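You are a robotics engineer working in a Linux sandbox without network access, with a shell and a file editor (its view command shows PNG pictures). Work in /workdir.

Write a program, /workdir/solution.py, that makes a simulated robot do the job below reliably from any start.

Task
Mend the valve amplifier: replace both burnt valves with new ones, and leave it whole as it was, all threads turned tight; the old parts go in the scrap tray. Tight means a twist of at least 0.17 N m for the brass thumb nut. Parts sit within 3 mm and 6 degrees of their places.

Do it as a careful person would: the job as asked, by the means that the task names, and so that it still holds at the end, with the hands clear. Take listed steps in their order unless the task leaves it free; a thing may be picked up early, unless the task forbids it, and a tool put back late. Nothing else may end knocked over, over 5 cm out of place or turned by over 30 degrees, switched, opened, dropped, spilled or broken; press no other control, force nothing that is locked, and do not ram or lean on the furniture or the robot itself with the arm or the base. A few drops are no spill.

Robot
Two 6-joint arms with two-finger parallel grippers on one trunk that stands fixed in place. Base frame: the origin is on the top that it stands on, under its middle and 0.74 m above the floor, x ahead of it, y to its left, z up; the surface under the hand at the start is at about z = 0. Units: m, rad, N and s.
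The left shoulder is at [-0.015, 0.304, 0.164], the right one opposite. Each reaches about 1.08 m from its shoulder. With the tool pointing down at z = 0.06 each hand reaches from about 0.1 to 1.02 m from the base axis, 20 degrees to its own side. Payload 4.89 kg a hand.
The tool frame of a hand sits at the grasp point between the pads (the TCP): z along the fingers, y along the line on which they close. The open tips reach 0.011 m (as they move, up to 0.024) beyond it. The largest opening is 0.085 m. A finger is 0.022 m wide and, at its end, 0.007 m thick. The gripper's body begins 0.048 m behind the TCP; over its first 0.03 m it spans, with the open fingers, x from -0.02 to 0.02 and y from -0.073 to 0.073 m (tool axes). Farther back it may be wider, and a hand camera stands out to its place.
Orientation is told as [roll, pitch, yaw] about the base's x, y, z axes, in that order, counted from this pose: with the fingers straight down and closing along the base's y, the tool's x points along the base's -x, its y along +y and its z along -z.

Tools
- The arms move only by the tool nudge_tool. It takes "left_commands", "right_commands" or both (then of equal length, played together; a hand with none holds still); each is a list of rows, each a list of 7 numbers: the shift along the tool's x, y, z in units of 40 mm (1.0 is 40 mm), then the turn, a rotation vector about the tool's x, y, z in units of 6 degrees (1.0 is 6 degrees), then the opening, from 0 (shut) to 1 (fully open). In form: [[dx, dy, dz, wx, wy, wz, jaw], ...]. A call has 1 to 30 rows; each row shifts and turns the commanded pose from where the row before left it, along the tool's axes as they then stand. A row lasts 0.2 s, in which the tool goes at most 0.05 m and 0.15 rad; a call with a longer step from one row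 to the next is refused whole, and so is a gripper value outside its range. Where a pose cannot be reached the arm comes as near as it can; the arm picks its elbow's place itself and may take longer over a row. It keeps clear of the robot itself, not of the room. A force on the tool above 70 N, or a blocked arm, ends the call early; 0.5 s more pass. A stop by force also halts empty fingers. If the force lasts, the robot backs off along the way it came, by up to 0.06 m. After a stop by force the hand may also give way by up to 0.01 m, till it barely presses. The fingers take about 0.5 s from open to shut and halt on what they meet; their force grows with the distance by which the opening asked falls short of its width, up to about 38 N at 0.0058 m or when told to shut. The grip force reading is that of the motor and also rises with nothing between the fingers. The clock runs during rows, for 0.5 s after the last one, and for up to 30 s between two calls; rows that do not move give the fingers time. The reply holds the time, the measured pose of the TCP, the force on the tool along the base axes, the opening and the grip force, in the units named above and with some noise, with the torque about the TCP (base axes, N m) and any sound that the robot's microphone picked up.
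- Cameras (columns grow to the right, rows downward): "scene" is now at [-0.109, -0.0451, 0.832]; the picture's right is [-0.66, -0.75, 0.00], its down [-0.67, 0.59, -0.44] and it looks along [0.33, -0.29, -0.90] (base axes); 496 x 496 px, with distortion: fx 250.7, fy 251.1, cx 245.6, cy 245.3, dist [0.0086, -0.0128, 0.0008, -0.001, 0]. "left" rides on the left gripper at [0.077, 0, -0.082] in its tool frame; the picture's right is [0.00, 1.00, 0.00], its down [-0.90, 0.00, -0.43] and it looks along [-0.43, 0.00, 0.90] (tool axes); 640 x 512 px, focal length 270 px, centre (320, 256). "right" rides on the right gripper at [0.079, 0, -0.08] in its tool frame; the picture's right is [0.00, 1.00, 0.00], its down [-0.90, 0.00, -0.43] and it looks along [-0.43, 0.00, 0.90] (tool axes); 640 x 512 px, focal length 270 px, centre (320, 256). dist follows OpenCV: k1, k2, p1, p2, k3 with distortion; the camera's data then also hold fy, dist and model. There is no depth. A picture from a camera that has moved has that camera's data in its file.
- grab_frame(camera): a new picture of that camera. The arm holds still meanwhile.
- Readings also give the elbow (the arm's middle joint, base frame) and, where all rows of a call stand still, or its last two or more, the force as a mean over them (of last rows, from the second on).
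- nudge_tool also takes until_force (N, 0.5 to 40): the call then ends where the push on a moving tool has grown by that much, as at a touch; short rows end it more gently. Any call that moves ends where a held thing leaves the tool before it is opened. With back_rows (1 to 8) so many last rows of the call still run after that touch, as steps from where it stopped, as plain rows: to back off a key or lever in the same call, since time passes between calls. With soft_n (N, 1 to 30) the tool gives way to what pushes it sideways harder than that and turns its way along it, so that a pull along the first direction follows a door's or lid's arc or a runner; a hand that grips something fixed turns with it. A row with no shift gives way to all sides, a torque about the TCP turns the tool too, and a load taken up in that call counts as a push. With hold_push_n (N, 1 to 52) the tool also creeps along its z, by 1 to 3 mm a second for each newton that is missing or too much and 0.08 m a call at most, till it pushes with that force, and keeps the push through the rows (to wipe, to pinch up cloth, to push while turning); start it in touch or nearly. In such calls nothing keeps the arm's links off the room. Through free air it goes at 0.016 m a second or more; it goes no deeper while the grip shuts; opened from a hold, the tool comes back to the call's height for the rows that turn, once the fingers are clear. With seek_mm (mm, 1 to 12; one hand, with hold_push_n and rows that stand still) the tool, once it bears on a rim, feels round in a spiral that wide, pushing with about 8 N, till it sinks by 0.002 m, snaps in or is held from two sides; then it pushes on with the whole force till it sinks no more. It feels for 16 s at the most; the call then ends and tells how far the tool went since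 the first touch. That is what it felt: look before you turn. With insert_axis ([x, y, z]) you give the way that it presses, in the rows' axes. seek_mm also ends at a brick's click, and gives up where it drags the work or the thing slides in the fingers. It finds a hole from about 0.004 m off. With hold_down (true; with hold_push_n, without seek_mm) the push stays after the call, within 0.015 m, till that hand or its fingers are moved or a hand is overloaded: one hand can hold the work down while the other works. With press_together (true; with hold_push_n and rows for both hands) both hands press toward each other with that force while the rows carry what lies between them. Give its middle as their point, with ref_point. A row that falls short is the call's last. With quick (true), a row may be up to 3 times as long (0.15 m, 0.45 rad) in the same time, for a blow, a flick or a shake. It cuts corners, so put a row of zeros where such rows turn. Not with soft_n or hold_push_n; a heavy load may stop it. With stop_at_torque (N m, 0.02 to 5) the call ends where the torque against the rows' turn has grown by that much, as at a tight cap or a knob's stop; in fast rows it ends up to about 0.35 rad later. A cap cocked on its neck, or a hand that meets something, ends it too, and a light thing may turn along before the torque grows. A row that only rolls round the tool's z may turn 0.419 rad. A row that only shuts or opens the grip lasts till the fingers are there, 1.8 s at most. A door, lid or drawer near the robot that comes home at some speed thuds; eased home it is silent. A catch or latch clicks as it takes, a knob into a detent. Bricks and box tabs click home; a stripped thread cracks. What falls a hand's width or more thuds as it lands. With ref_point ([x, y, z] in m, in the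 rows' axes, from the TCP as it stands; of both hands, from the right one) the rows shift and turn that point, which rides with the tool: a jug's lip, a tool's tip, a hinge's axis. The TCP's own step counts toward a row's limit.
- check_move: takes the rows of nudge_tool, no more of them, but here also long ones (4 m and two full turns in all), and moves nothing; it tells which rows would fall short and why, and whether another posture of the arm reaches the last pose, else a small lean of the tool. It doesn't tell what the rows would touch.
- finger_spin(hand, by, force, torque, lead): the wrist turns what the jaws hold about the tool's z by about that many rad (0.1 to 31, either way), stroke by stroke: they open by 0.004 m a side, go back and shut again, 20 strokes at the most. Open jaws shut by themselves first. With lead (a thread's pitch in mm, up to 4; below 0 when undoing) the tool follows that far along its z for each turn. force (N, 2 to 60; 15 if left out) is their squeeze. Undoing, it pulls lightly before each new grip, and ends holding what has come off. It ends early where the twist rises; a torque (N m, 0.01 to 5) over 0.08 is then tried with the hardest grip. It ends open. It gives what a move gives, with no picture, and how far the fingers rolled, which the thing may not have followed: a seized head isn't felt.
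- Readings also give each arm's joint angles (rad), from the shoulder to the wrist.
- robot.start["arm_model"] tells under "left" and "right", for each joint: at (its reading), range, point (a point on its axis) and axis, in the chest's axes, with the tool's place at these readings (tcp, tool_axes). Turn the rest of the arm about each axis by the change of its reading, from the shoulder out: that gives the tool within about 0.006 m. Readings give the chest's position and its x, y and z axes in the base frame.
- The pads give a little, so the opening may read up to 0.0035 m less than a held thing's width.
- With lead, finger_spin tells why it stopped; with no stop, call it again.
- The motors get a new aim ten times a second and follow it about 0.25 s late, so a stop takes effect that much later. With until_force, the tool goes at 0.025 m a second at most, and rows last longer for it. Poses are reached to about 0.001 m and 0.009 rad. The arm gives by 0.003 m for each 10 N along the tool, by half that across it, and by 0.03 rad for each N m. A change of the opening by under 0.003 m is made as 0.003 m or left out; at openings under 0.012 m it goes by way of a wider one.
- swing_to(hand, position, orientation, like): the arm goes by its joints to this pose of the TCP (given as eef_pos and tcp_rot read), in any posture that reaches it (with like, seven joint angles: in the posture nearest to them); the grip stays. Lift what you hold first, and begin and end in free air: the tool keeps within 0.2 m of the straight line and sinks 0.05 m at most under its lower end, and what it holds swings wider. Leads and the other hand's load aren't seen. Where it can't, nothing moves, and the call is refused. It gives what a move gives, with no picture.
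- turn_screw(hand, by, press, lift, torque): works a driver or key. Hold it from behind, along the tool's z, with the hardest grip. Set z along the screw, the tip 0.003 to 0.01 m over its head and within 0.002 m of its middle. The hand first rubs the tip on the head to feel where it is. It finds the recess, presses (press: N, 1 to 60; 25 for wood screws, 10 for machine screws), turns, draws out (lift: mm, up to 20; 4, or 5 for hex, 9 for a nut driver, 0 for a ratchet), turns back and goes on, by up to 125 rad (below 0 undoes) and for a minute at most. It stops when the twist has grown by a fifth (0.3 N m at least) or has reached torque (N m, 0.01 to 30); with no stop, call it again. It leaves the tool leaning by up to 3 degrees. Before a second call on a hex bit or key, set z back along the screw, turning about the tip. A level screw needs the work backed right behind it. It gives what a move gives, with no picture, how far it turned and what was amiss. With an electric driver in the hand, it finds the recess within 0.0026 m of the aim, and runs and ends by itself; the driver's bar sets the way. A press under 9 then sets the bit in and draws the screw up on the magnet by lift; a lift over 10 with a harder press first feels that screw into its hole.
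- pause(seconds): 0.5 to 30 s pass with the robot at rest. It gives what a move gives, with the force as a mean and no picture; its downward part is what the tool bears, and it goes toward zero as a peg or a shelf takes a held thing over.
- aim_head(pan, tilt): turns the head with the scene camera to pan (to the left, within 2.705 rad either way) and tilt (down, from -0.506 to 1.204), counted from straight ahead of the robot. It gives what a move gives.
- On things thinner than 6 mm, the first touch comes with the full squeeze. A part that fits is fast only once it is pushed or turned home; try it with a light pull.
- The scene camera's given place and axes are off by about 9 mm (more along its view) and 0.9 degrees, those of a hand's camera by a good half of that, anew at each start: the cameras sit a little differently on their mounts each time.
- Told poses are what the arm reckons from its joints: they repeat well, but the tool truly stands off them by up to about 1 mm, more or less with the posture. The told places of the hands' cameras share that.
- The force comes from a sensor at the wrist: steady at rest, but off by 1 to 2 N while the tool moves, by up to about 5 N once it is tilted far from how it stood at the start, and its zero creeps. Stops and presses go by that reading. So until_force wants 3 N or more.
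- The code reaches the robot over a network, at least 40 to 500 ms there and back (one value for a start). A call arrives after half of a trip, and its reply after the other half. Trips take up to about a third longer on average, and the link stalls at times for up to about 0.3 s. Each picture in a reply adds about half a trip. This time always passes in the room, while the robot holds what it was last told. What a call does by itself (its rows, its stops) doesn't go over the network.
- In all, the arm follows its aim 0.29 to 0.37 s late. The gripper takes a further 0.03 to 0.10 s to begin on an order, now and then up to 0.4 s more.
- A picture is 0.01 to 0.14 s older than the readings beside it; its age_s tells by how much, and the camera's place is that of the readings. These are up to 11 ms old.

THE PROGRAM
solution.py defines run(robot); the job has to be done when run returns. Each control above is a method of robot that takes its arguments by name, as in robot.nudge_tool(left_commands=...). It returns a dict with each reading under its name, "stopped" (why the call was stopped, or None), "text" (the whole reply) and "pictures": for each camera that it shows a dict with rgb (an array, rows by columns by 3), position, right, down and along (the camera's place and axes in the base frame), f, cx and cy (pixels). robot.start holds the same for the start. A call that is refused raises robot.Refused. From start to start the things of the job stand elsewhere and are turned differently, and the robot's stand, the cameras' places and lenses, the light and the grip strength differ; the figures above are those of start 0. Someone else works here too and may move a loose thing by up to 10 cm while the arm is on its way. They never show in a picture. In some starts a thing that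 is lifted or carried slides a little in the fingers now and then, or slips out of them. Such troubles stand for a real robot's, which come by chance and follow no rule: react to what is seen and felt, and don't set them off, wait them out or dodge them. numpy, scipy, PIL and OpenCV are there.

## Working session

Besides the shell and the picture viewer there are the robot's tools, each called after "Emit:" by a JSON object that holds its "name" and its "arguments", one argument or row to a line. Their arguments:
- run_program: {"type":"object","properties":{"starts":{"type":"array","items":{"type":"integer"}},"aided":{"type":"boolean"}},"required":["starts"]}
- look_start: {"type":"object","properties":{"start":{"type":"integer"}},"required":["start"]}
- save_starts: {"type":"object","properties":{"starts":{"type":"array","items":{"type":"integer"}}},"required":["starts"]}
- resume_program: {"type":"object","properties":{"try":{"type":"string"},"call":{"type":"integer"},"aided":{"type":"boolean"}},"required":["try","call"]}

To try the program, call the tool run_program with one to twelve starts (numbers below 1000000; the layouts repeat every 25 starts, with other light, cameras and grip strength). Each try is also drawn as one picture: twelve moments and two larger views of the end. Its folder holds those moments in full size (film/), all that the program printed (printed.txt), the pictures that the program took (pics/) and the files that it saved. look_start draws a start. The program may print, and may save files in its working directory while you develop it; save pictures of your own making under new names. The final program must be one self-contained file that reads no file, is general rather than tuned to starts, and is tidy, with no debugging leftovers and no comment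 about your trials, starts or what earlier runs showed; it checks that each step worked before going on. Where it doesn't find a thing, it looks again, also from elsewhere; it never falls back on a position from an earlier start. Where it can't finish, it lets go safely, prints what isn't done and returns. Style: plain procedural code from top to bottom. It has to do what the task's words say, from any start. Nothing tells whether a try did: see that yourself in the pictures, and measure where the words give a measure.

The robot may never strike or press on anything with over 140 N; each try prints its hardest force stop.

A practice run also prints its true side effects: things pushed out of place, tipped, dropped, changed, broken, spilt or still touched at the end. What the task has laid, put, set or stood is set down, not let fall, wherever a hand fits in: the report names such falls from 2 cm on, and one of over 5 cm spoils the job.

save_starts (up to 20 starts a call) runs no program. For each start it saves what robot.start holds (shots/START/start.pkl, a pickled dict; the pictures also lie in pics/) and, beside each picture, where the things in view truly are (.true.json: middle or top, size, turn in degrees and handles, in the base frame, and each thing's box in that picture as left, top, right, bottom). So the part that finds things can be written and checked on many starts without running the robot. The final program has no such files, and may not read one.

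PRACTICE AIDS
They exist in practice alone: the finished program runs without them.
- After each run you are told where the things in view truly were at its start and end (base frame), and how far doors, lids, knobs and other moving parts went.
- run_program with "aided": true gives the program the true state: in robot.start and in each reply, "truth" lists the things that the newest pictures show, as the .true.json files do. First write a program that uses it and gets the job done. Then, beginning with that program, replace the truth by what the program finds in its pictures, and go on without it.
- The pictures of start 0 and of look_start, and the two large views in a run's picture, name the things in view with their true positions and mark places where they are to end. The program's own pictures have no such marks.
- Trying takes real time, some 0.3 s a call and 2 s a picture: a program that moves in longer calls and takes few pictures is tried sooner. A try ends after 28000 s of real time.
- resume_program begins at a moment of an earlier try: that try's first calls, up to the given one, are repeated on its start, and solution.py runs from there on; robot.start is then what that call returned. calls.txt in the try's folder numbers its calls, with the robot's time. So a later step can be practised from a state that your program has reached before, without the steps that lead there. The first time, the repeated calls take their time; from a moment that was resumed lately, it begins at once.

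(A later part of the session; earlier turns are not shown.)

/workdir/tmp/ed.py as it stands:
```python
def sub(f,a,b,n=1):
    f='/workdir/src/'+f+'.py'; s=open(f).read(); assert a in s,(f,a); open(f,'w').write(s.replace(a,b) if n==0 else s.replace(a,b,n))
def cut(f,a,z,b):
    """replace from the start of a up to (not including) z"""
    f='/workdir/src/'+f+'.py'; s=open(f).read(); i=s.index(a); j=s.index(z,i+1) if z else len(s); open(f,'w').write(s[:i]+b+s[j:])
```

```bash
cd /workdir && cat src/h_job.py; cat tmp/p1.py; cat tmp/t32.py; cat tmp/base.py
```

```text
# ---------------------------------------------------------------- the steps of the job

def drag_amplifier(goal):
    """Take the amplifier by a transformer and slide it over the bench to this frame."""
    parts = ("amplifier", *MOUNTED)
    for _ in range(4):
        before = place_of("amplifier")
        way = apply(inverse(before), goal[:3, 3])
        if np.linalg.norm(way) < 0.008:
            return
        grips = [from_above(x, 0.089, 0.098, turn, lean) for x in np.array([0.065, -0.065]) * (1 if way[0] > 0 else -1)
                 for lean in (0, 0.2, -0.2, 0.4, -0.4, -0.6) for turn in (-np.pi / 2, np.pi / 2)]
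        grips = (grip for grip in grips if room_at(before @ grip, 0.08, ("amplifier",)) > 0.002
                 and room_at(goal @ grip, 0.08, parts) > 0.002)
        grip = next((grip for grip in grips if travel(backed(before @ grip, HOVER), 0.08)), None)
        if grip is None:
            raise Trouble("the hand cannot get at the amplifier to move it")
        if not locate("amplifier", look()):
            find("amplifier")
        elif apart(before, place_of("amplifier"))[0] < 0.006:
            slide(backed(place_of("amplifier") @ grip, HOVER - 0.005))
            if not slide(place_of("amplifier") @ grip, 0.005, until_force=6) and set_jaws(0) > 0.06:
                slide(goal @ grip, 0.004)
                put("amplifier", measured() @ inverse(grip))
            set_jaws(0.085)
            slide(backed(STATE["tool"], HOVER), 0.012)
            if not locate("amplifier", look()):
                find("amplifier")
            if apart(goal, place_of("amplifier"))[0] < 0.012:
                return
    raise Trouble("the amplifier did not slide to where it should")


def swept_by(tool, gap):
    """The low balls (x, y, z, radius) of arm and hand at a frame, and of the shoulder on its way there."""
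    joints = np.array([joints_for(pose) for pose in (tool, backed(tool, HOVER))])
    turning = [[heading, *joints[1, 1:]] for heading in np.arange(joints[:, 0].min(), 0.8, 0.08)]
    tools, arm, radii, link = arm_balls(np.vstack([joints, *turning]))
    hand = hand_balls(gap)
    balls = [np.c_[arm[i, link >= 1], radii[link >= 1]] for i in (0, 1)] + [np.c_[apply(tools[0], hand[:, :3]), hand[:, 3]]]
    balls = np.vstack(balls + [np.c_[centres[link == 1], radii[link == 1]] for centres in arm[2:]])
    return balls[balls[:, 2] - balls[:, 3] < 0.19]


def make_room():
    """Slide the amplifier by the least that lets the arm, whose shoulder swings out low, get at the new valves."""
    place, boxes = place_of("amplifier"), model_of("amplifier")["boxes"]
    for name in ("amplifier", *MOUNTED):
        del THINGS[name]
    needs = [[swept_by(place_of(name) @ grip["tool"], grip["gap"]) for grip in islice(usable_grips(name), 0, 12, 3)]
             if name in THINGS else [swept_by(from_above(0.26, min(place[1, 3] - 0.27, -0.55), 0.25), 0.085)] for name in SPARES]
    rim = apply(place, rectangle(-0.12, 0.12, -0.055, 0.12, 0.02, LIGHTER, 0.012)[:, :3])
    shifts = np.array(list(product(np.arange(-0.04, 0.1, 0.008), np.arange(-0.08, 0.14, 0.008), [0])))
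    wanted = np.minimum(room_distance(rim), 0.012) - 0.001
    shifts = shifts[np.all([room_distance(rim + share * shifts[:, None]) >= wanted for share in (0.5, 1)], axis=(0, 2))]
    put("amplifier", place)
    room = np.full(len(shifts), 0.02)
    for ways in filter(None, needs):
        ways = [balls[box_distance(balls[:, :3], place, boxes) - balls[:, 3] < 0.16] for balls in ways]
        room = np.minimum(room, np.max([np.min(box_distance(balls[:, :3] - shifts[:, None], place, boxes) - balls[:, 3],
                                               axis=1, initial=1) for balls in ways], axis=0))
    drag_amplifier(shifted(place, shifts[np.argmax(room - 0.15 * np.linalg.norm(shifts, axis=1))]))


def can_take(name):
    if name not in THINGS:
        return False
    start, place = joints_for(STATE["tool"]), place_of(name)
    return any(room_at(place @ grip["tool"], grip["gap"], (name,)) > 0.001
               and find_path(start, joints_for(backed(place @ grip["tool"], HOVER)), grip["gap"])
               for grip in islice(usable_grips(name), 2))


def get_ready():
    """Find everything that the job needs, make room for the arm and keep places free for the big parts."""
    find_amplifier()
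    STATE["home"] = place_of("amplifier")
    survey(1)
    find_spares(survey(-1))
    if not all(map(can_take, SPARES)):
        make_room()
        find_spares(survey(-1))
    for side in (1, -1):
        if not {"tray", *SPARES} <= set(THINGS):
            find_spares(survey(side))
    if not {"tray", *SPARES} <= set(THINGS):
        raise Trouble("the scrap tray or a new valve is not to be found")
    for name in ("cage", "bar"):
        for spot in free_spots(name)[:1]:
            THINGS["room for the " + name] = (spot, [kind_of(name)["boxes"][0] * [1, 1, 0] + [[0, 0, 0], [0, 0, 0.012]]])


def spin(**how):
    STATE["reply"] = STATE["robot"].finger_spin(hand="right", **how)
    STATE["tool"] = measured()
    return STATE["reply"]["stopped"] or ""


def undo_nut(name):
    if name in MOUNTED:
        grip = close_in(name)
        if not any("come off" in spin(by=-31.0, lead=-1.0) for _ in range(6)):
            rise(HOVER)
            raise Trouble(f"the {name} does not come off")
        STATE["gap"] = 0
        hold(name, inverse(from_above(0, 0, NUT["grip"])))
        rise(0.03, 0.006)
        check_hold()
    set_aside(name, 0.04)


def tighten_nut(name):
    seat = SEATS[name]
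    if name not in MOUNTED:
        take(name, 0.05)
        turns = [rolled(seat, turn) for turn in np.arange(12) * np.pi / 6]
        seat = min(turns, key=lambda seat: wrist_turn(tool_for(place_of("amplifier") @ seat)))
        line_up(seat, (0.04, 0.018))
        seat_on(seat, 0.012, 0.0135)
        STATE["held"], STATE["gap"] = None, 0.04
        MOUNTED[name] = SEATS[name]
        put(name, place_of("amplifier") @ SEATS[name])
    else:
        close_in(name)
    for _ in range(6):
        stopped = spin(by=31.0, lead=1.0, torque=0.25)
        if stopped and "no room" not in stopped:
            break
    rise(HOVER, 0.012)


def refit(name, clear, first):
    """Put the bar or the cage back over the studs."""
    take(name, 0.05, fits_at(SEATS[name]))
    line_up(SEATS[name], (clear, first + 0.006))
    seat_on(SEATS[name], first, 0.002)
    mount(name, SEATS[name])


def burnt_valves():
    """The two valves in the amplifier that have white tops."""
    names = [f"valve {i}" for i in range(len(SOCKETS))]
    for view in views_of(apply(place_of("amplifier"), (0, 0, 0.14)), 0.12):
        tops = [apply(place_of(name), circle(0, 0, 0.079, 0.006, LIGHTER, 16)[:, :3]) for name in names]
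        if locate("amplifier", view) and in_sight(view, np.array(tops), []).all():
            light = [np.percentile(sample(view["rgb"], project(view, top))[:, 2], 25) for top in tops]
            order = np.argsort(light)
            if light[order[1]] > 1.6 * light[order[0]]:
                return [names[i] for i in sorted(order[1:])]
    raise Trouble("the burnt valves cannot be told from the good one")


def scrap_places():
    """Frames in the tray for a valve, lying or nearly so, best first: to one side, and away from the other one."""
    crosswise = abs(STATE["held"]["grip"][2, 2]) < 0.95
    places = []
    for x, y, yaw in product(np.linspace(-0.024, 0.024, 5), np.linspace(-0.04, 0.04, 7), np.arange(24) * np.pi / 12):
        spot = flat(x, y, 0.004, yaw)
        spare = np.min([0.051, 0.071] - np.abs(apply(spot, corners(box(-0.041, 0.041, -0.012, 0.012, 0, 0)))[:, :2]))
        axis = apply(spot, np.linspace((-0.03, 0, 0), (0.03, 0, 0), 5))
        away = np.linalg.norm(axis[:, None] - STATE["scrap"], axis=2).min()
        for tilt in (0,) if crosswise else (0.35, 0.55, 0.75):
            pose = place_of("tray") @ spot @ frame((-0.027, 0, 0), (0, -tilt, 0)) @ frame((0.027, 0, 0)) @ VALVE["rest"]
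            if spare > 0.002:
                places.append((min(spare, 0.006) + min(away, 0.04) - 0.015 * tilt, pose, axis))
    return [item[1:] for item in sorted(places, key=lambda item: -item[0])]


def scrap(name):
    """Pull a burnt valve and lay it in the tray."""
    take(name, 0.125)
    if STATE["held"]["grip"][0, 0] > 0 and abs(STATE["held"]["grip"][2, 2]) > 0.8:
        hold(name, rolled(STATE["held"]["grip"], np.pi))
    find("tray")
    places = ((pose, axis) for pose, axis in scrap_places() if room_at(tool_for(pose), 0.045) > 0.003)
    pose, axis = next(((pose, axis) for pose, axis in islice(places, 12) if carry(shifted(pose, 0.05 * UP))), (None, None))
    if pose is None:
        raise Trouble("the hand cannot get at the tray")
    lower(pose, 0.004)
    release(pose)
    del THINGS[name]
    STATE["scrap"] = axis


def hand_over(name):
    """Give the valve, held crosswise, to the left hand, which takes it by its base."""
    across = rolled(MEETING, np.pi / 2)
    slide_left(backed(across, 0.08), 0.05)
    places = [rolled(across @ IN_LEFT_HAND, turn) for turn in (-2.2, -2.5, -1.9)]
    place = next(filter(carry, places), None)
    if place is None:
        raise Trouble("the hands cannot meet")
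    measure_held(look())
    slide(tool_for(place))
    check_hold()
    slide_left(across, 0.05)
    play_left([across] * 2, 0)
    if abs(STATE["reply"]["left_finger_gap"] - 0.031) > 0.004:
        slide_left(backed(across, 0.08), 0.05)
        raise Trouble("the left hand did not close on the valve")
    release(measured("left") @ IN_LEFT_HAND)
    slide(backed(STATE["tool"], 0.05))
    STATE["left holds"] = name


def take_back(name):
    """Have the left hand show the valve's pins and turn it upright, and take it by its top."""
    slide_left(rolled(MEETING, 2.9), 0)
    put(name, measured("left") @ IN_LEFT_HAND)
    if not travel(rolled(place_of(name), np.pi) @ frame((-0.077, 0, -0.018))):
        raise Trouble("the pins cannot be looked at")
    place = measure_pins(place_of(name), look())
    if place is None:
        raise Trouble("the valve's pins are not to be seen")
    in_left = inverse(measured("left")) @ rolled(place, np.pi)
    slide_left(MEETING, 0)
    put(name, measured("left") @ in_left)
    grip = from_above(0, 0, VALVE["grip"])
    if not travel(backed(place_of(name) @ grip, 0.045), 0.045):
        raise Trouble("the hands cannot meet")
    measure(name, look(), place_of(name), freedom=(0.002, 0.002, 0.001, 0, 0, 0))
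    slide(backed(place_of(name) @ grip, 0.04))
    if slide(place_of(name) @ grip, 0.005, until_force=6) or abs(set_jaws(0) - VALVE["width"]) > 0.004:
        set_jaws(0.045)
        rise(HOVER)
        raise Trouble("the jaws did not close on the valve's top")
    hold(name, inverse(measured()) @ place_of(name))
    STATE["left holds"] = None
    play_left([MEETING] * 2, 0.05)
    slide_left(backed(MEETING, 0.08), 0.05)
    check_hold()


def plug_in(name, socket):
    """Put a new valve into an empty socket and push it home."""
    if STATE["left holds"] is None and (holding() is None or abs(STATE["held"]["grip"][2, 2]) < 0.95):
        take(name, 0.06)
        if not STATE["handy"]:
            set_aside(name, 0.06)
            take(name, 0.06, lambda grip: grip["handy"])
        hand_over(name)
    if STATE["left holds"]:
        take_back(name)
    seat = min((rolled(SEATS[socket], turn) for turn in (0, np.pi)),
               key=lambda seat: wrist_turn(tool_for(place_of("amplifier") @ seat)))
    line_up(seat, (0.09, 0.02))
    seat_on(seat, 0.014, 0.012)
    slide(tool_for(shifted(place_of("amplifier") @ seat, -0.012 * UP)), 0.001, until_force=25)
    slide(shifted(measured(), 0.0005 * UP))
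    mount(name, SEATS[socket])


def stand_back():
    """Bring the right hand up over its own side of the bench, where the left arm can pass."""
    if not any(travel(from_above(x, y, 0.42)) for x, y in ((0.3, -0.3), (0.38, -0.32), (0.25, -0.24), (0.38, -0.24))):
        raise Trouble("the right hand cannot make way")


def fold_left_arm():
    """Stand the left arm upright over its own foot, where it is out of the way."""
    joints = STATE["reply"]["left_joint angles"]
    swing_left([0.6, 0.0, 0.45, 0.45, np.pi / 2, joints[6]], 0.085)


def bring_left_arm():
    mirror = np.diag([1, -1, 1, 1])
    swing_left(joints_for(mirror @ backed(rolled(MEETING, np.pi / 2), 0.08) @ mirror), 0.05)


def recover():
    """After a mishap: note a lost thing as lying under the hand, and get the hand into free air."""
    name = holding()
    if name and reading("finger_gap") < kind_of(name)["width"] - 0.006:
        STATE["held"] = None
        x, y, _ = measured()[:3, 3]
        put(name, flat(x, y) @ kind_of(name)["rest"])
        set_jaws(0.04)
    STATE["tool"] = measured()
    if STATE["tool"][2, 3] < 0.25:
        rise(0.05, 0.012)


def attempt(step, *what):
    for left in (2, 1, 0):
        try:
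            return step(*what)
        except (Trouble, STATE["robot"].Refused) as trouble:
            print(f"{step.__name__}: {trouble}")
            if not left:
                raise Trouble(trouble)
            recover()


def begin(robot):
    STATE.update({"robot": robot, "reply": robot.start, "gap": 0.085, "held": None, "left holds": None, "fix": np.eye(4),
                  "clutter": np.ones(GRID.shape[:2], np.float32), "scrap": np.zeros((1, 3))})
    STATE.update({"tool": measured(), "first view": view_of(robot.start["pictures"]["right"], True)})
    THINGS.update(trunk=TRUNK, neck=NECK)
    put_leaflet(0.435)
    fold_left_arm()


def mend():
    attempt(get_ready)
    for nut in ("nut 0", "nut 1"):
        attempt(undo_nut, nut)
    attempt(set_aside, "cage", 0.13)
    attempt(set_aside, "bar", 0.05)
    burnt = attempt(burnt_valves)
    for valve in burnt:
        attempt(scrap, valve)
    attempt(stand_back)
    bring_left_arm()
    for spare, socket in zip(SPARES, burnt):
        attempt(plug_in, spare, socket)
    attempt(stand_back)
    fold_left_arm()
    attempt(refit, "bar", 0.06, 0.029)
    attempt(refit, "cage", 0.13, 0.012)
    for nut in ("nut 0", "nut 1"):
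        attempt(tighten_nut, nut)
    if apart(STATE["home"], place_of("amplifier"))[0] > 0.025:
        attempt(drag_amplifier, STATE["home"])
    rise(0.05)


def run(robot):
    begin(robot)
    mend()
exec(open('/workdir/tmp/ed.py').read())
f='src/d_see.py'
cut(f,'def view_of','def camera_of','''def view_of(picture, on_hand):
    """A picture with its camera's frame, how far away the right arm is in it, and a mask of the rest."""
    axes = Rotation.from_matrix(np.column_stack([picture["right"], picture["down"], picture["along"]]))
    rgb = np.float32(picture["rgb"])
    view = {"told": frame(picture["position"], axes.as_matrix()), "on_hand": on_hand, "tool": measured(), "rgb": rgb,
            "open": np.ones(rgb.shape[:2], np.float32), "dist": picture.get("dist"),
            "focus": np.array([picture["f"], picture.get("fy", picture["f"])]),
            "middle": np.array([picture["cx"], picture["cy"]]) - 0.5}
    tools, links, radii, _ = arm_balls(np.delete(reading("joint angles"), 2))
    hand = hand_balls(float(reading("finger_gap")))[10:]
    centres = np.vstack([links[0, :40], apply(tools[0], hand[:, :3])]) - camera_of(view)[:3, 3]
    radii = np.r_[radii[:40] - 0.005, hand[:, 3] + 0.002]
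    depth = rays_of(view) @ centres.T
    inside = radii ** 2 + depth ** 2 - np.sum(centres ** 2, 1)
    depth = np.where((depth > 0) & (inside > 0), depth - np.sqrt(np.abs(inside)), 9).min(2)
    view["depth"] = cv2.resize(np.float32(depth), rgb.shape[1::-1], interpolation=cv2.INTER_NEAREST)
    return masked(view, depth < 9)


''')
sub(f,"hidden |= np.minimum(a, b).max(-1) < np.minimum(np.maximum(a, b).min(-1), 1)","hidden |= np.maximum(np.minimum(a, b).max(-1), 0) < np.minimum(np.maximum(a, b).min(-1), 1)")
cut(f,'def in_sight','def patch','''def in_sight(view, points, things):
    eye = camera_of(view)[:3, 3]
    seen = sample(view["depth"], project(view, points)) > np.linalg.norm(points - eye, axis=-1) + 0.02
    for place, boxes in things:
        seen &= ~behind(eye, points, place, boxes)
    return seen


''')
f='src/e_things.py'
sub(f,'''    edges.append(dome[dome[:, 2] > 0.068])
''','''    edges.append(dome[dome[:, 2] > 0.068])
    if out > 0.04 and slant < 0.85:
        bands = np.vstack([circle(0, 0, 0.031, 0.016, EITHER, 40), circle(0, 0, 0.062, 0.0142, EITHER, 48)])
        edges.append(bands[bands[:, 0] > 0.008])
''')
sub(f,'''measured() @ STATE["held"]["grip"], kind_of''','''measured() @ STATE["held"]["grip"], kind_of''')
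exec(open('/workdir/tmp/base.py').read())
C=[('018_start1',32),('018_start1',50),('018_start6',32),('018_start6',40),('018_start9',32),('018_start9',38),('018_start14',33),('018_start14',39),('018_start3',31),('018_start8',56),('018_start8',62),('018_start15',41),('018_start15',66)]
def mh(view,spans,free):
    name, grip = STATE["held"]["name"], STATE["held"]["grip"]
    model, place = {**model_of(name), "pivot": inverse(grip) @ frame((0, 0, 0.012))}, view['tool'] @ grip
    _, change = scan(view, model, place, spans)
    return fit([view], model, place, free, change)
for run,n in C:
    v=W(run,n); est=measured()@STATE['held']['grip']; c=apply(est,(0,0,.041)); t=near(v,'valve',c); R=measured()[:3,:3]
    s=f"{run[4:]:8s}{n} tilt {t['tilt']} prior {((c-t['centre'])@R*1e3).round(1)}"
    for spans,free in (((0.006, 0, 0.01, 0, 0.1, 0),(0.002, 0.0005, 0.003, 0.02, 0.03, 0.02)),((0.007, 0, 0.008, 0, 0.0, 0),(0.003, 0.0003, 0.003, 0.005, 0.005, 0)),((0.007, 0, 0.008, 0, 0.04, 0),(0.003, 0.0003, 0.003, 0.008, 0.012, 0))):
        p,sh=mh(v,spans,free); c=apply(p,(0,0,.041))
        s+=f" | {((c-t['centre'])@R*1e3).round(1)} tl {np.degrees(p[:3,2]@R)[:2].round(1)} {sh:.2f}"
    print(s)
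import pickle,glob,os,sys,time
for f in ('a_head','b_arm','c_move','d_see','e_things','f_find','g_hand','h_job'):
    if os.path.exists(f'/workdir/src/{f}.py'): exec(open(f'/workdir/src/{f}.py').read())
np.set_printoptions(precision=4,suppress=True,linewidth=200)
STATE['fix']=np.eye(4); STATE['held']=None
def L(f): return pickle.load(open(f,'rb'))
def V(f):
    d=L(f); STATE['reply']=d['read']; v=view_of(d,'scene' not in f and 'left' not in f); v['truth']=d['truth']; v['name']=f; v['tool']=measured(); v['read']=d['read']; return v
def TR(s):
    T=[]
    for f in glob.glob(f'/workdir/sv/{s}/*.pkl'):
        for t in L(f)['truth']:
            if 'centre' in t and not any(t['name']==o['name'] and np.linalg.norm(np.subtract(t['centre'],o['centre']))<.015 for o in T): T.append(t)
    return T
def amp_true(T):
    c=[t for t in T if t['name']=='valve cage'][0]; return flat(*c['centre'][:2],0,np.radians(c['yaw']))
def show(views,sc=1,crop=None,cols=2,out='tmp/a.png',dev=True):
    ims=[]; k=0; found,miss,trust=STATE['dev']
    for v in views:
        im=cv2.resize(np.uint8(v['rgb'][:,:,::-1]*(0.6+0.4*v['open'][...,None])),None,fx=sc,fy=sc,interpolation=cv2.INTER_CUBIC); k=0
        for w,pts,px,n,st in found:
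            if w is v:
                for p,nn,m,t in zip(px,n,miss[k:],trust[k:]):
                    q=(p+nn*m+.5)*sc-.5; cv2.circle(im,tuple(int(round(a*16)) for a in q),16,(0,255,0) if abs(m)<1.3 and t>.1 else (0,0,255),-1,16,4)
            k+=len(pts)
        if crop: im=im[int(crop[1]*sc):int(crop[3]*sc),int(crop[0]*sc):int(crop[2]*sc)]
        ims.append(im)
    if out is None: return ims
    sheet(ims,cols,out)
def sheet(ims,cols,out='tmp/a.png'):
    H=max(i.shape[0] for i in ims); W=max(i.shape[1] for i in ims)
    ims=[cv2.copyMakeBorder(i,0,H-i.shape[0],0,W-i.shape[1],0) for i in ims]
    while len(ims)%cols: ims.append(ims[0]*0)
    cv2.imwrite(out,np.vstack([np.hstack(ims[i:i+cols]) for i in range(0,len(ims),cols)]))
def W(run,n,cam='right'):
    """a view of a logged run, with the state as it was"""
    d=L(glob.glob(f'/workdir/runs/{run}/v{n:03d}_*.pkl')[0]); THINGS.clear(); THINGS.update(d['THINGS']); MOUNTED.clear(); MOUNTED.update(d['MOUNTED']); STATE.update(d['STATE'])
    return V(glob.glob(f'/workdir/runs/{run}/v{n:03d}_*.pkl')[0])
def zoom(v,point,s,out=360,gamma=1,pts=None,label=None):
    c=project(v,np.array(point,float)); k=out/(2*s); A=np.float32([[k,0,out/2-k*c[0]],[0,k,out/2-k*c[1]]])
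    im=cv2.warpAffine(np.uint8(255*(v['rgb'][:,:,::-1]/255)**gamma),A,(out,out),flags=cv2.INTER_CUBIC)
    if pts is not None:
        for q in project(v,np.array(pts))@A[:,:2].T+A[:,2]: cv2.circle(im,tuple(int(round(a*16)) for a in q),14,(0,255,0),-1,16,4)
    if label: cv2.putText(im,str(label),(4,16),0,.5,(255,255,255),1)
    return im
def near(v,word,p):
    return min([t for t in v['truth'] if word in t['name'] and 'centre' in t and 'holder' not in t['name']],key=lambda t:np.linalg.norm(np.subtract(t['centre'],p)))
```

```bash
cd /workdir && cp -r src src_018 && sed -i "s#f='src/d_see.py'#f='d_see'#; s#f='src/e_things.py'#f='e_things'#" tmp/p1.py && python3 tmp/p1.py && python3 tmp/t32.py; cat tmp/mock.py; cat tmp/lg.sh tmp/exp.sh; nproc
```

```text
start1  32 tilt 2 prior [ 0.7 -0.7 -0.3] | [-0.6  0.1  0.5] tl [-0.2 -1. ] 0.85 | [-0.2  0.   0.1] tl [-0.3 -0.4] 0.82 | [-0.5  0.1  0.4] tl [-0.3 -0.8] 0.82
start1  50 tilt 1 prior [ 0.7  0.1 -1.5] | [-1.   1.1  0.3] tl [ 0.3 -0.6] 0.93 | [-1.   1.   0.3] tl [ 0.2 -0.4] 0.94 | [-0.9  1.   0.3] tl [ 0.3 -0.6] 0.94
start6  32 tilt 1 prior [ 0.1  0.2 -1.3] | [-0.6  0.  -0.4] tl [-0.3 -0.3] 0.91 | [-0.6  0.  -0.5] tl [-0.2 -0.2] 0.91 | [-0.6  0.  -0.4] tl [-0.3 -0.2] 0.90
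start6  40 tilt 1 prior [ 3.7  0.9 -2.4] | [-0.6  0.8 -0.6] tl [ 0.2 -0.4] 0.94 | [-0.7  0.9 -0.2] tl [ 0.2 -0.2] 0.93 | [-0.8  0.9 -0.1] tl [ 0.1 -0.2] 0.93
start9  32 tilt 1 prior [-0.4 -0.1 -0.2] | [-0.8 -0.2  0.9] tl [-0.7 -0.6] 0.90 | [-0.4 -0.1  0.2] tl [ 0.  -0.3] 0.89 | [-0.7 -0.2  0.7] tl [-0.5 -0.5] 0.88
start9  38 tilt 1 prior [-0.3 -0.2 -0.5] | [-0.8 -0.1  0.5] tl [-0.4 -0.7] 0.91 | [-0.5 -0.1 -0. ] tl [-0.  -0.4] 0.92 | [-0.7 -0.1  0.5] tl [-0.3 -0.5] 0.92
start14 33 tilt 0 prior [ 0.3 -0.7  0.3] | [-0.4 -0.5  0.8] tl [-0.7 -0.3] 0.92 | [-0.  -0.4 -0. ] tl [-0.1 -0.1] 0.88 | [-0.4 -0.5  0.6] tl [-0.5 -0.3] 0.92
start14 39 tilt 1 prior [ 0.8  0.3 -1.1] | [ 0.2  0.3 -0.6] tl [-1.7  0.8] 0.86 | [-0.   0.1  0.3] tl [-0.6  0.1] 0.86 | [-0.4  0.2  0.9] tl [-1.6  0.3] 0.90
start3  31 tilt 0 prior [ 0.8 -1.  -1.3] | [-0.5 -1.1  0.9] tl [-1.5  0.4] 0.90 | [ 0.4 -1.1 -0.3] tl [-0.3  0.3] 0.86 | [-0.1 -1.1  0.3] tl [-0.9  0.3] 0.91
start8  56 tilt 1 prior [ 0.6 -0.2  1.6] | [-0.4  0.1  0.7] tl [-1.7 -0.7] 0.95 | [ 0.3  0.2 -0.4] tl [-0.5 -0.4] 0.91 | [-0.2  0.2  0.3] tl [-1.3 -0.5] 0.95
start8  62 tilt 3 prior [0.9 0.5 0. ] | [ 0.9  0.4 -0.5] tl [-3.5  0.2] 0.82 | [ 1.8  0.5 -4.4] tl [-0.1  0.1] 0.63 | [ 1.6  0.4 -1.7] tl [-2.   0.1] 0.73
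start15 41 tilt 2 prior [ 2.8 -1.3 -3.7] | [ 0.8 -0.4 -0.3] tl [-2.4 -0.9] 0.83 | [ 2.4 -0.6 -2.1] tl [ 0.1 -0.4] 0.74 | [ 1.3 -0.5 -1.1] tl [-1.6 -0.7] 0.75
start15 66 tilt 2 prior [ 0.5 -0.7 -1.8] | [-1.1 -0.1  0.6] tl [-2.3 -1.2] 0.82 | [ 0.3 -0.2 -1.1] tl [-0.3 -0.5] 0.82 | [ 0.1 -0.2 -0.7] tl [-0.8 -0.8] 0.82
import warnings; warnings.simplefilter('ignore')
exec(open('/workdir/tmp/base.py').read())
M=np.diag([1.,-1,1,1])
class Bot:
    class Refused(Exception): pass
    def __init__(s,st):
        s.start=st; s.r=dict(st); STATE['reply']=st; s.T={h:measured(h) for h in('left','right')}; s.t=0; s.worst=(9,'')
    def nudge_tool(s,right_commands=None,left_commands=None,**o):
        h='right' if right_commands else 'left'; rows=right_commands or left_commands
        for r in rows:
            assert np.linalg.norm(r[:3])*.04<.0501 and np.linalg.norm(r[3:6])*np.radians(6)<.1501,r
            s.T[h]=s.T[h]@frame(np.array(r[:3])*.04,np.array(r[3:6])*np.radians(6))
        T=s.T[h]; q=joints_for(T if h=='right' else M@T@M); s.t+=.2*len(rows)+.7
        s.r=dict(s.r); s.r[h+'_eef_pos']=T[:3,3].copy(); s.r[h+'_tcp_rot']=Rotation.from_matrix((T@inverse(DOWN))[:3,:3]).as_euler('xyz')
        if q is None: print('   unreachable',h,T[:3,3])
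        else: s.r[h+'_joint angles']=np.insert(q,2,0)
        g=rows[-1][6]*.085
        if g==0:
            if h=='left': g=.031
            elif holding(): g=kind_of(holding())['width']
            else:
                n=min((n for n in THINGS if n.split()[0] in KINDS and 'width' in kind_of(n)),key=lambda n:box_distance(apply(T,(0,0,.018)),*THINGS[n]) if n!='amplifier' else box_distance(apply(T,(0,0,.012)),*THINGS[n])+.003); g=kind_of(n)['width']
        s.r[h+'_finger_gap']=g; s.r['stopped']=None; return s.r
    def finger_spin(s,by,**o):
        s.r=dict(s.r); s.r['stopped']='come off'; s.r['right_finger_gap']=.025 if by<0 else .04; return s.r
def look(): STATE['looks']+=1
def locate(*a): return True
def measure(*a,**k): return True
def measure_pins(p,v): return p
def measure_held(*a): pass
def find(n): pass
def burnt_valves(): return ['valve 0','valve 2']
def get_ready():
    s=STATE['s']; T=TR(s); amp,STATE['fix']=L(f'/workdir/tmp/cal_{s}.pkl'); MOUNTED.update(SEATS); put('amplifier',amp); STATE['home']=amp
    k=0
    for t in T:
        p=flat(*t['centre'][:2],0,np.radians(t.get('yaw',0)))
        if t['name']=='scrap tray': put('tray',p)
        if t['name']=='valve holder': put('holder',p)
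        if t['name']=='amplifier leaflet': put_leaflet(0.4365 if t['centre'][0]<.56 else .4865)
        if t['name']=='valve' and t['centre'][2]<.03: put(SPARES[k],L('/workdir/tmp/lying.pkl')[s][k]@VALVE['rest']); k+=1
    r=STATE['reply']; vs=[V(f) for f in sorted(glob.glob(f'/workdir/sv/{s}/high*.pkl')+glob.glob(f'/workdir/sv/{s}/sur*.pkl'))]; STATE['reply']=r
    map_bench(vs)
    travel(from_above(amp[0,3]+.05,amp[1,3],.44,0))
    ok=[can_take(n) for n in SPARES]; print('  can take',ok)
    if not all(ok):
        make_room(); print('  dragged',place_of('amplifier')[:2,3]-amp[:2,3],[can_take(n) for n in SPARES])
    for name in ("cage", "bar"):
        for spot in free_spots(name)[:1]:
            THINGS["room for the " + name] = (spot, [kind_of(name)["boxes"][0] * [1, 1, 0] + [[0, 0, 0], [0, 0, 0.012]]])
def attempt(step,*w):
    t=time.time(); r=step(*w)
    if time.time()-t>6: print('  slow',step.__name__,w,round(time.time()-t))
    if step is burnt_valves: STATE['shot']=plan()
    return r
_ci=close_in
def close_in(name,*a):
    g=_ci(name,*a)
    if name in SPARES: print('  grip',name,'handy' if g['handy'] else 'AWKWARD',round(g['gap'],3),'room',round(room_at(place_of(name)@g['tool'],g['gap'],(name,)),4))
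    return g
def plan():
    im=np.dstack([np.uint8(np.where(STATE['clutter']<=0,90,np.where(STATE['unsure']<=0,190,255)))]*3)
    for n,(p,b) in THINGS.items():
        d=np.minimum(box_distance(GRID+.01*UP,p,b),box_distance(GRID+.002*UP,p,b))<=0.001
        im[d]={'amplifier':(60,60,160),'tray':(0,180,0),'cage':(0,0,0),'bar':(0,120,255),'nut':(0,220,220),'spare':(255,0,0),'holder':(100,170,220)}.get(n.split()[0],(160,120,160))
    im[np.linalg.norm(GRID[...,:2]-FOOT,axis=2)<.07]=(200,160,90)
    y=int((STATE['home'][1,3]+1.2)/.004); im=im[max(y-110,0):y+110,20:160]
    im=cv2.resize(np.ascontiguousarray(im.transpose(1,0,2)[::-1,::-1]),None,fx=1.7,fy=1.7,interpolation=0); cv2.putText(im,str(STATE['s']),(5,20),0,.7,(0,0,255),2); return im
if __name__=='__main__':
  for s in map(int,sys.argv[1:]):
    STATE.clear(); THINGS.clear(); MOUNTED.clear(); STATE.update(s=s,looks=0); t=time.time()
    b=Bot(L(f'/workdir/shots/{s}/start.pkl')); print(s)
    try: run(b); print('  ok',round(b.t),'sim s',STATE['looks'],'looks',round(time.time()-t),'cpu')
    except Trouble as e: print('  FAIL',e)
    cv2.imwrite(f'/workdir/tmp/plan_{s}.png',STATE.get('shot',plan()))
#!/bin/bash
# lg.sh run from-pattern nth [to-pattern]
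f=runs/$1/log.txt
sed -n "$2,$3p" $f | sed -e 's/stopped in row \([0-9]*\) (right hand): the force on the tool changed by as much as was asked.*/TOUCH row \1/' -e 's/nudge_ //' -e "s/{'until_force': \([0-9.]*\)}/uf\1/" -e 's/ deg / /' -e 's/moved mm //' -e 's/  */ /g' | grep -v '/look [0-9]* t=' | cut -c1-${4:-260}
#!/bin/bash
# exp.sh file: the program's parts with a throw-away run()
cd /workdir; cat src/a_head.py src/b_arm.py src/c_move.py src/d_see.py src/e_things.py src/f_find.py src/g_hand.py src/h_job.py tmp/exp_base.py $1 > solution.py
2
```

```bash
cd /workdir && cat tmp/exp_base.py; ls -t tmp/e*.py | head -8; for f in $(ls -t tmp/e[0-9]*.py | head -4); do echo "## $f"; cat $f; done; ls runs
```

```text
np.set_printoptions(precision=4, suppress=True, linewidth=250)
def B(tag=''):
    r=STATE['reply']; ex = {k: v for k, v in r.items() if not k.startswith(('left', 'right', 'chest', 'head', 'stop')) and k not in ('text', 'pictures', 'truth', 'clock', 'arm_model') and v}
    print(tag, f"t={r['clock']:.1f} p={r['right_eef_pos']} rpy={r['right_tcp_rot']} F={r['right_contact_force']} T={r['right_ft_torque']} gap={r['right_finger_gap']} {(r['stopped'] or '')[:230]} {ex or ''}")
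def TT(word):
    r=STATE['robot'].grab_frame(camera='right'); p=measured()[:3,3]
    for t in r['truth']:
        if word in t['name'] and 'centre' in t and np.linalg.norm(t['centre']-p)<0.1: print('   true',t['name'],t['centre'],t['yaw'],t['tilt'])
def go(robot,gap=0):
    STATE.update({"robot": robot, "reply": robot.start, "gap": gap, "held": None, "left holds": None, "fix": np.eye(4)}); STATE['tool']=measured(); B('start')
tmp/e5.py
tmp/e4.py
tmp/e3.py
tmp/e2.py
tmp/e1.py
tmp/exp_base.py
tmp/ed.py
## tmp/e5.py
def run(robot):
    go(robot,0.04); top=shifted(STATE['tool'],0*UP)
    for deg in np.arange(0,26,2.5):
        slide(rolled(top,np.radians(deg)),gap=0.036); set_jaws(0); play([STATE['tool']]*3); r=STATE['reply']
        print(deg, r['right_finger_gap'], r['right_grip_force'], r['right_ft_torque'], r['right_tcp_rot'][2]); set_jaws(0.036)
## tmp/e4.py
def run(robot):
    go(robot); TT('valve')
    slide(shifted(STATE['tool'],(0,-0.1,0))); B(); TT('valve')
## tmp/e3.py
def run(robot):
    go(robot); TT('valve'); top=shifted(STATE['tool'],0.0*UP)
    for dx,dy,dyaw in ((0,0,0),(0,0,0.3),(0,0,0.14),(0,0,-0.06),(0.003,0.003,-0.14),(-0.003,0.001,-0.2),(0.0,0.0,-0.28)):
        slide(shifted(rolled(top,dyaw),(dx,dy,0)),0.004); B(f'hover {dx} {dy} {dyaw}'); TT('valve')
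        slide(shifted(STATE['tool'],-0.012*UP),0.001,until_force=3); B('touch')
        play([STATE['tool']]*2,hold_push_n=22,seek_mm=4); B('seek')
        slide(shifted(measured(),UP*(top[2,3]-measured()[2,3])),0.003); B('up')
## tmp/e2.py
def E(goal):
    d=measured()@inverse(goal); return f"{((measured()[:3,3]-goal[:3,3])*1e3).round(1)} {(turn_of(d)*1e3).round(0)}"
def raw(a,b,n=1):
    STATE['reply']=STATE['robot'].nudge_tool(right_commands=rows_through(a,[between(a,b,(i+1)/n) for i in range(n)],0))
def run(robot):
    go(robot); rng=np.random.default_rng(0); rise(0.03); top=measured()
    cmd=measured()
    print('chain of commanded')
    for i in range(8):
        goal=top@frame(rng.normal(size=3)*.002,rng.normal(size=3)*.01); raw(cmd,goal); cmd=goal; print(i,E(goal))
    print('corrections')
    for i in range(6):
        goal=top@frame(rng.normal(size=3)*.004,rng.normal(size=3)*.02); s=''
        for k in range(4):
            raw(measured(),goal); s+=E(goal)+' | '
        print(s)
    print('straight down and up')
    for i in range(6):
        a=measured(); goal=shifted(a,UP*0.008*(-1)**i); raw(a,goal,8); print(E(goal))
003_start6
004_start17
005_start17
006_start17
007_start17
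008_start17
009_start17
010_start0
010_start1
010_start2
011_start1
012_start0
012_start1
013_start1
013_start2
013_start3
013_start4
013_start5
013_start6
014_start10
014_start11
014_start12
014_start13
014_start14
014_start15
014_start7
014_start8
014_start9
015_start16
015_start17
015_start18
015_start19
015_start20
015_start21
015_start22
015_start23
015_start24
016_start0
017_start1
017_start14
017_start6
017_start9
018_start0
018_start1
018_start14
018_start15
018_start3
018_start6
018_start8
018_start9
019_start9
020_start9
021_start14
022_start14
023_start9
```

```bash
cd /workdir && cat runs/020_start9/printed.txt | cut -c1-250 | head -40; echo; cat runs/019_start9/printed.txt | cut -c1-330 | head -40; cat tmp/e1.py
```

```text
start t=990.7 p=[0.1942, -0.206, 0.2024] rpy=[-0.003, 0.003, -1.838] F=[0.3, -1.0, 1.1] T=[0.07, 0.12, -0.02] gap=0.0122  
chain of commanded
0 [ 0.1 -0.  -0.3] [-4. -0. -5.]
1 [ 0.5  0.5 -0.1] [-2.  2.  0.]
2 [ 0.3  2.4 -0.1] [ 9. -6. -3.]
3 [ 0.1  0.1 -0.1] [-3.  2. -4.]
4 [ 0.2 -0.1 -0.7] [-1.  1. -5.]
5 [ 0.   0.3 -0.2] [ 2. -5. -3.]
6 [-0.2  0.4  0.3] [ 3. -4.  1.]
7 [-0.3  0.3 -0.4] [-3. -2. -2.]
corrections
[0.1 0.1 0.1] [ 4.  2. -1.] | [0.2 0.1 0.1] [ 4.  2. -1.] | [-0.1 -0.6 -0.1] [-7. -4. -1.] | [0.1 0.3 0.4] [ 2.  3. -1.] | 
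[ 0.7  2.8 -0.2] [ 18. -16.  -4.] | [ 0.  -0.   0.4] [4. 4. 0.] | [-0.1 -0.3  0.1] [2. 5. 2.] | [-0.4 -0.5 -0.3] [-3. -1.  1.] | 
[-0.4 -1.8 -0.5] [-24.   8.   9.] | [-0.2 -0.5  0.1] [ 1.  3. -1.] | [-0.2 -0.2  0.1] [-4. -1. -5.] | [-0.1 -0.   0.2] [-6.  0.  2.] | 
[-0.3 -1.2 -0.6] [-1.  9. -1.] | [-0.4 -0.5 -0.6] [-1. -2.  2.] | [-0.1 -0.2 -0.3] [-1. -2.  3.] | [0.  0.4 0.5] [-2. -2.  3.] | 
[1.2 1.9 1.4] [ 21. -10.  -3.] | [-0.5  0.8 -0.5] [-9. -1. -5.] | [ 0.4 -1.  -0.3] [2. 5. 3.] | [-0.2  0.5  0. ] [ 1. -4.  3.] | 
[ 0.2  0.2 -0.4] [-3.  3. -6.] | [0.  0.  0.5] [6. 0. 3.] | [ 0.2  0.1 -0.2] [-5.  3.  3.] | [ 0.  -0.1  0.4] [ 6.  0. -6.] | 
straight down and up
[-0.3  0.1 -0.2] [0. 0. 0.]
[ 0.3 -0.4  0.2] [0. 0. 0.]
[0.1 0.1 0.1] [0. 0. 0.]
[-0.2  0.   0.4] [0. 0. 0.]
[-0.2 -0.3 -0.4] [0. 0. 0.]
[-0.1  0.3 -0.1] [0. 0. 0.]

start t=990.7 p=[0.1942, -0.206, 0.2024] rpy=[-0.003, 0.003, -1.838] F=[0.3, -1.0, 1.1] T=[0.07, 0.12, -0.02] gap=0.0122  
   true valve cage [0.194, -0.206, 0.133] -105.0 0
hover t=991.7 p=[0.1942, -0.206, 0.2024] rpy=[-0.003, 0.003, -1.838] F=[0.6, -0.7, 1.4] T=[0.03, 0.12, 0.0] gap=0.0122  
touch t=993.2 p=[0.1939, -0.206, 0.2018] rpy=[-0.003, -0.002, -1.839] F=[0.8, -1.5, -2.3] T=[0.22, 0.12, 0.0] gap=0.0122 stopped in row 4 (right hand): the force on the tool changed by as much as was asked; the commanded pose now lies on the row's line, as far along as the tool got 
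seek t=997.7 p=[0.1949, -0.202, 0.1869] rpy=[0.0, 0.005, -1.845] F=[0.5, -1.7, -1.8] T=[0.22, 0.08, 0.01] gap=0.0122 stopped in row 2 (right hand): it sank and bears again, or is held from two sides; the commanded pose is now the measured one {'the right tool went since the first touch': [0.0004, 0.0038, -0.015]}
   true valve cage [0.195, -0.202, 0.117] -106.0 0
up t=999.7 p=[0.1944, -0.2022, 0.2019] rpy=[0.0, 0.007, -1.843] F=[0.6, -1.5, -2.2] T=[0.19, 0.08, -0.01] gap=0.0122  
hover t=1000.6 p=[0.1972, -0.2033, 0.2027] rpy=[-0.002, 0.007, -1.836] F=[0.4, -1.5, -2.5] T=[0.18, 0.07, -0.01] gap=0.0122  
touch t=1001.8 p=[0.197, -0.203, 0.2017] rpy=[-0.001, 0.007, -1.834] F=[0.3, -1.3, -2.0] T=[0.17, 0.05, 0.01] gap=0.0122 stopped in row 3 (right hand): the force on the tool changed by as much as was asked; the commanded pose now lies on the row's line, as far along as the tool got 
seek t=1005.5 p=[0.197, -0.2014, 0.1956] rpy=[-0.005, -0.035, -1.819] F=[0.3, -1.6, -2.4] T=[0.31, 0.01, -0.01] gap=0.0122 stopped in row 2 (right hand): it sank and bears again, or is held from two sides; the commanded pose is now the measured one {'the right tool went since the first touch': [0.0002, 0.0019, -0.0058]}
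   true valve cage [0.196, -0.206, 0.126] -104.0 4
up t=1006.9 p=[0.1969, -0.2012, 0.2025] rpy=[-0.005, -0.035, -1.819] F=[0.4, -1.4, -2.3] T=[0.2, 0.06, -0.01] gap=0.0122  
hover t=1008.0 p=[0.1928, -0.2016, 0.2017] rpy=[-0.002, 0.0, -1.852] F=[2.3, -2.3, -2.6] T=[0.22, -0.04, -0.18] gap=0.0122  
touch t=1009.6 p=[0.1928, -0.2017, 0.1998] rpy=[-0.002, 0.0, -1.853] F=[2.1, -2.4, -3.0] T=[0.22, 0.07, -0.11] gap=0.0122 stopped in row 5 (right hand): the force on the tool changed by as much as was asked; the commanded pose now lies on the row's line, as far along as the tool got 
seek t=1016.3 p=[0.1947, -0.203, 0.1866] rpy=[-0.005, 0.044, -1.827] F=[0.6, -1.8, -1.9] T=[0.23, 0.05, -0.02] gap=0.0122 stopped in row 2 (right hand): it sank and bears again, or is held from two sides; the commanded pose is now the measured one {'the right tool went since the first touch': [0.0016, -0.0014, -0.0112]}
   true valve cage [0.195, -0.202, 0.117] -105.0 0
up t=1018.3 p=[0.1947, -0.203, 0.2022] rpy=[-0.003, 0.044, -1.827] F=[-0.4, -1.1, -2.6] T=[0.16, -0.05, 0.0] gap=0.0122  
hover t=1019.2 p=[0.1966, -0.2047, 0.2032] rpy=[-0.005, 0.016, -1.817] F=[0.5, 1.0, 0.6] T=[0.45, -0.05, -0.02] gap=0.0122  
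touch t=1020.9 p=[0.1966, -0.2042, 0.2013] rpy=[-0.005, 0.011, -1.819] F=[0.8, -0.6, -1.1] T=[0.29, 0.06, 0.0] gap=0.0122 stopped in row 5 (right hand): the force on the tool changed by as much as was asked; the commanded pose now lies on the row's line, as far along as the tool got 
seek t=1024.2 p=[0.1973, -0.2015, 0.1949] rpy=[-0.009, -0.042, -1.827] F=[-0.2, -0.8, -1.7] T=[0.21, -0.06, 0.01] gap=0.0122 stopped in row 2 (right hand): it sank and bears again, or is held from two sides; the commanded pose is now the measured one {'the right tool went since the first touch': [0.0005, 0.003, -0.0055]}
   true valve cage [0.195, -0.206, 0.126] -105.0 4
up t=1025.6 p=[0.1975, -0.2012, 0.2026] rpy=[-0.009, -0.042, -1.827] F=[0.0, -0.9, -2.8] T=[0.1, 0.01, 0.0] gap=0.0122  
def run(robot):
    go(robot); TT('cage'); top=STATE['tool']
    for dx,dy,dyaw in ((0,0,0),(0.003,0.003,0),(-0.002,0.004,0.012),(0.002,0.001,-0.02)):
        slide(shifted(rolled(top,dyaw),(dx,dy,0)),0.004); B('hover')
        slide(shifted(STATE['tool'],-0.008*UP),0.001,until_force=3); B('touch')
        play([STATE['tool']]*2,hold_push_n=8,seek_mm=5); B('seek'); TT('cage')
        slide(shifted(measured(),UP*(top[2,3]-measured()[2,3])),0.003); B('up')
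```

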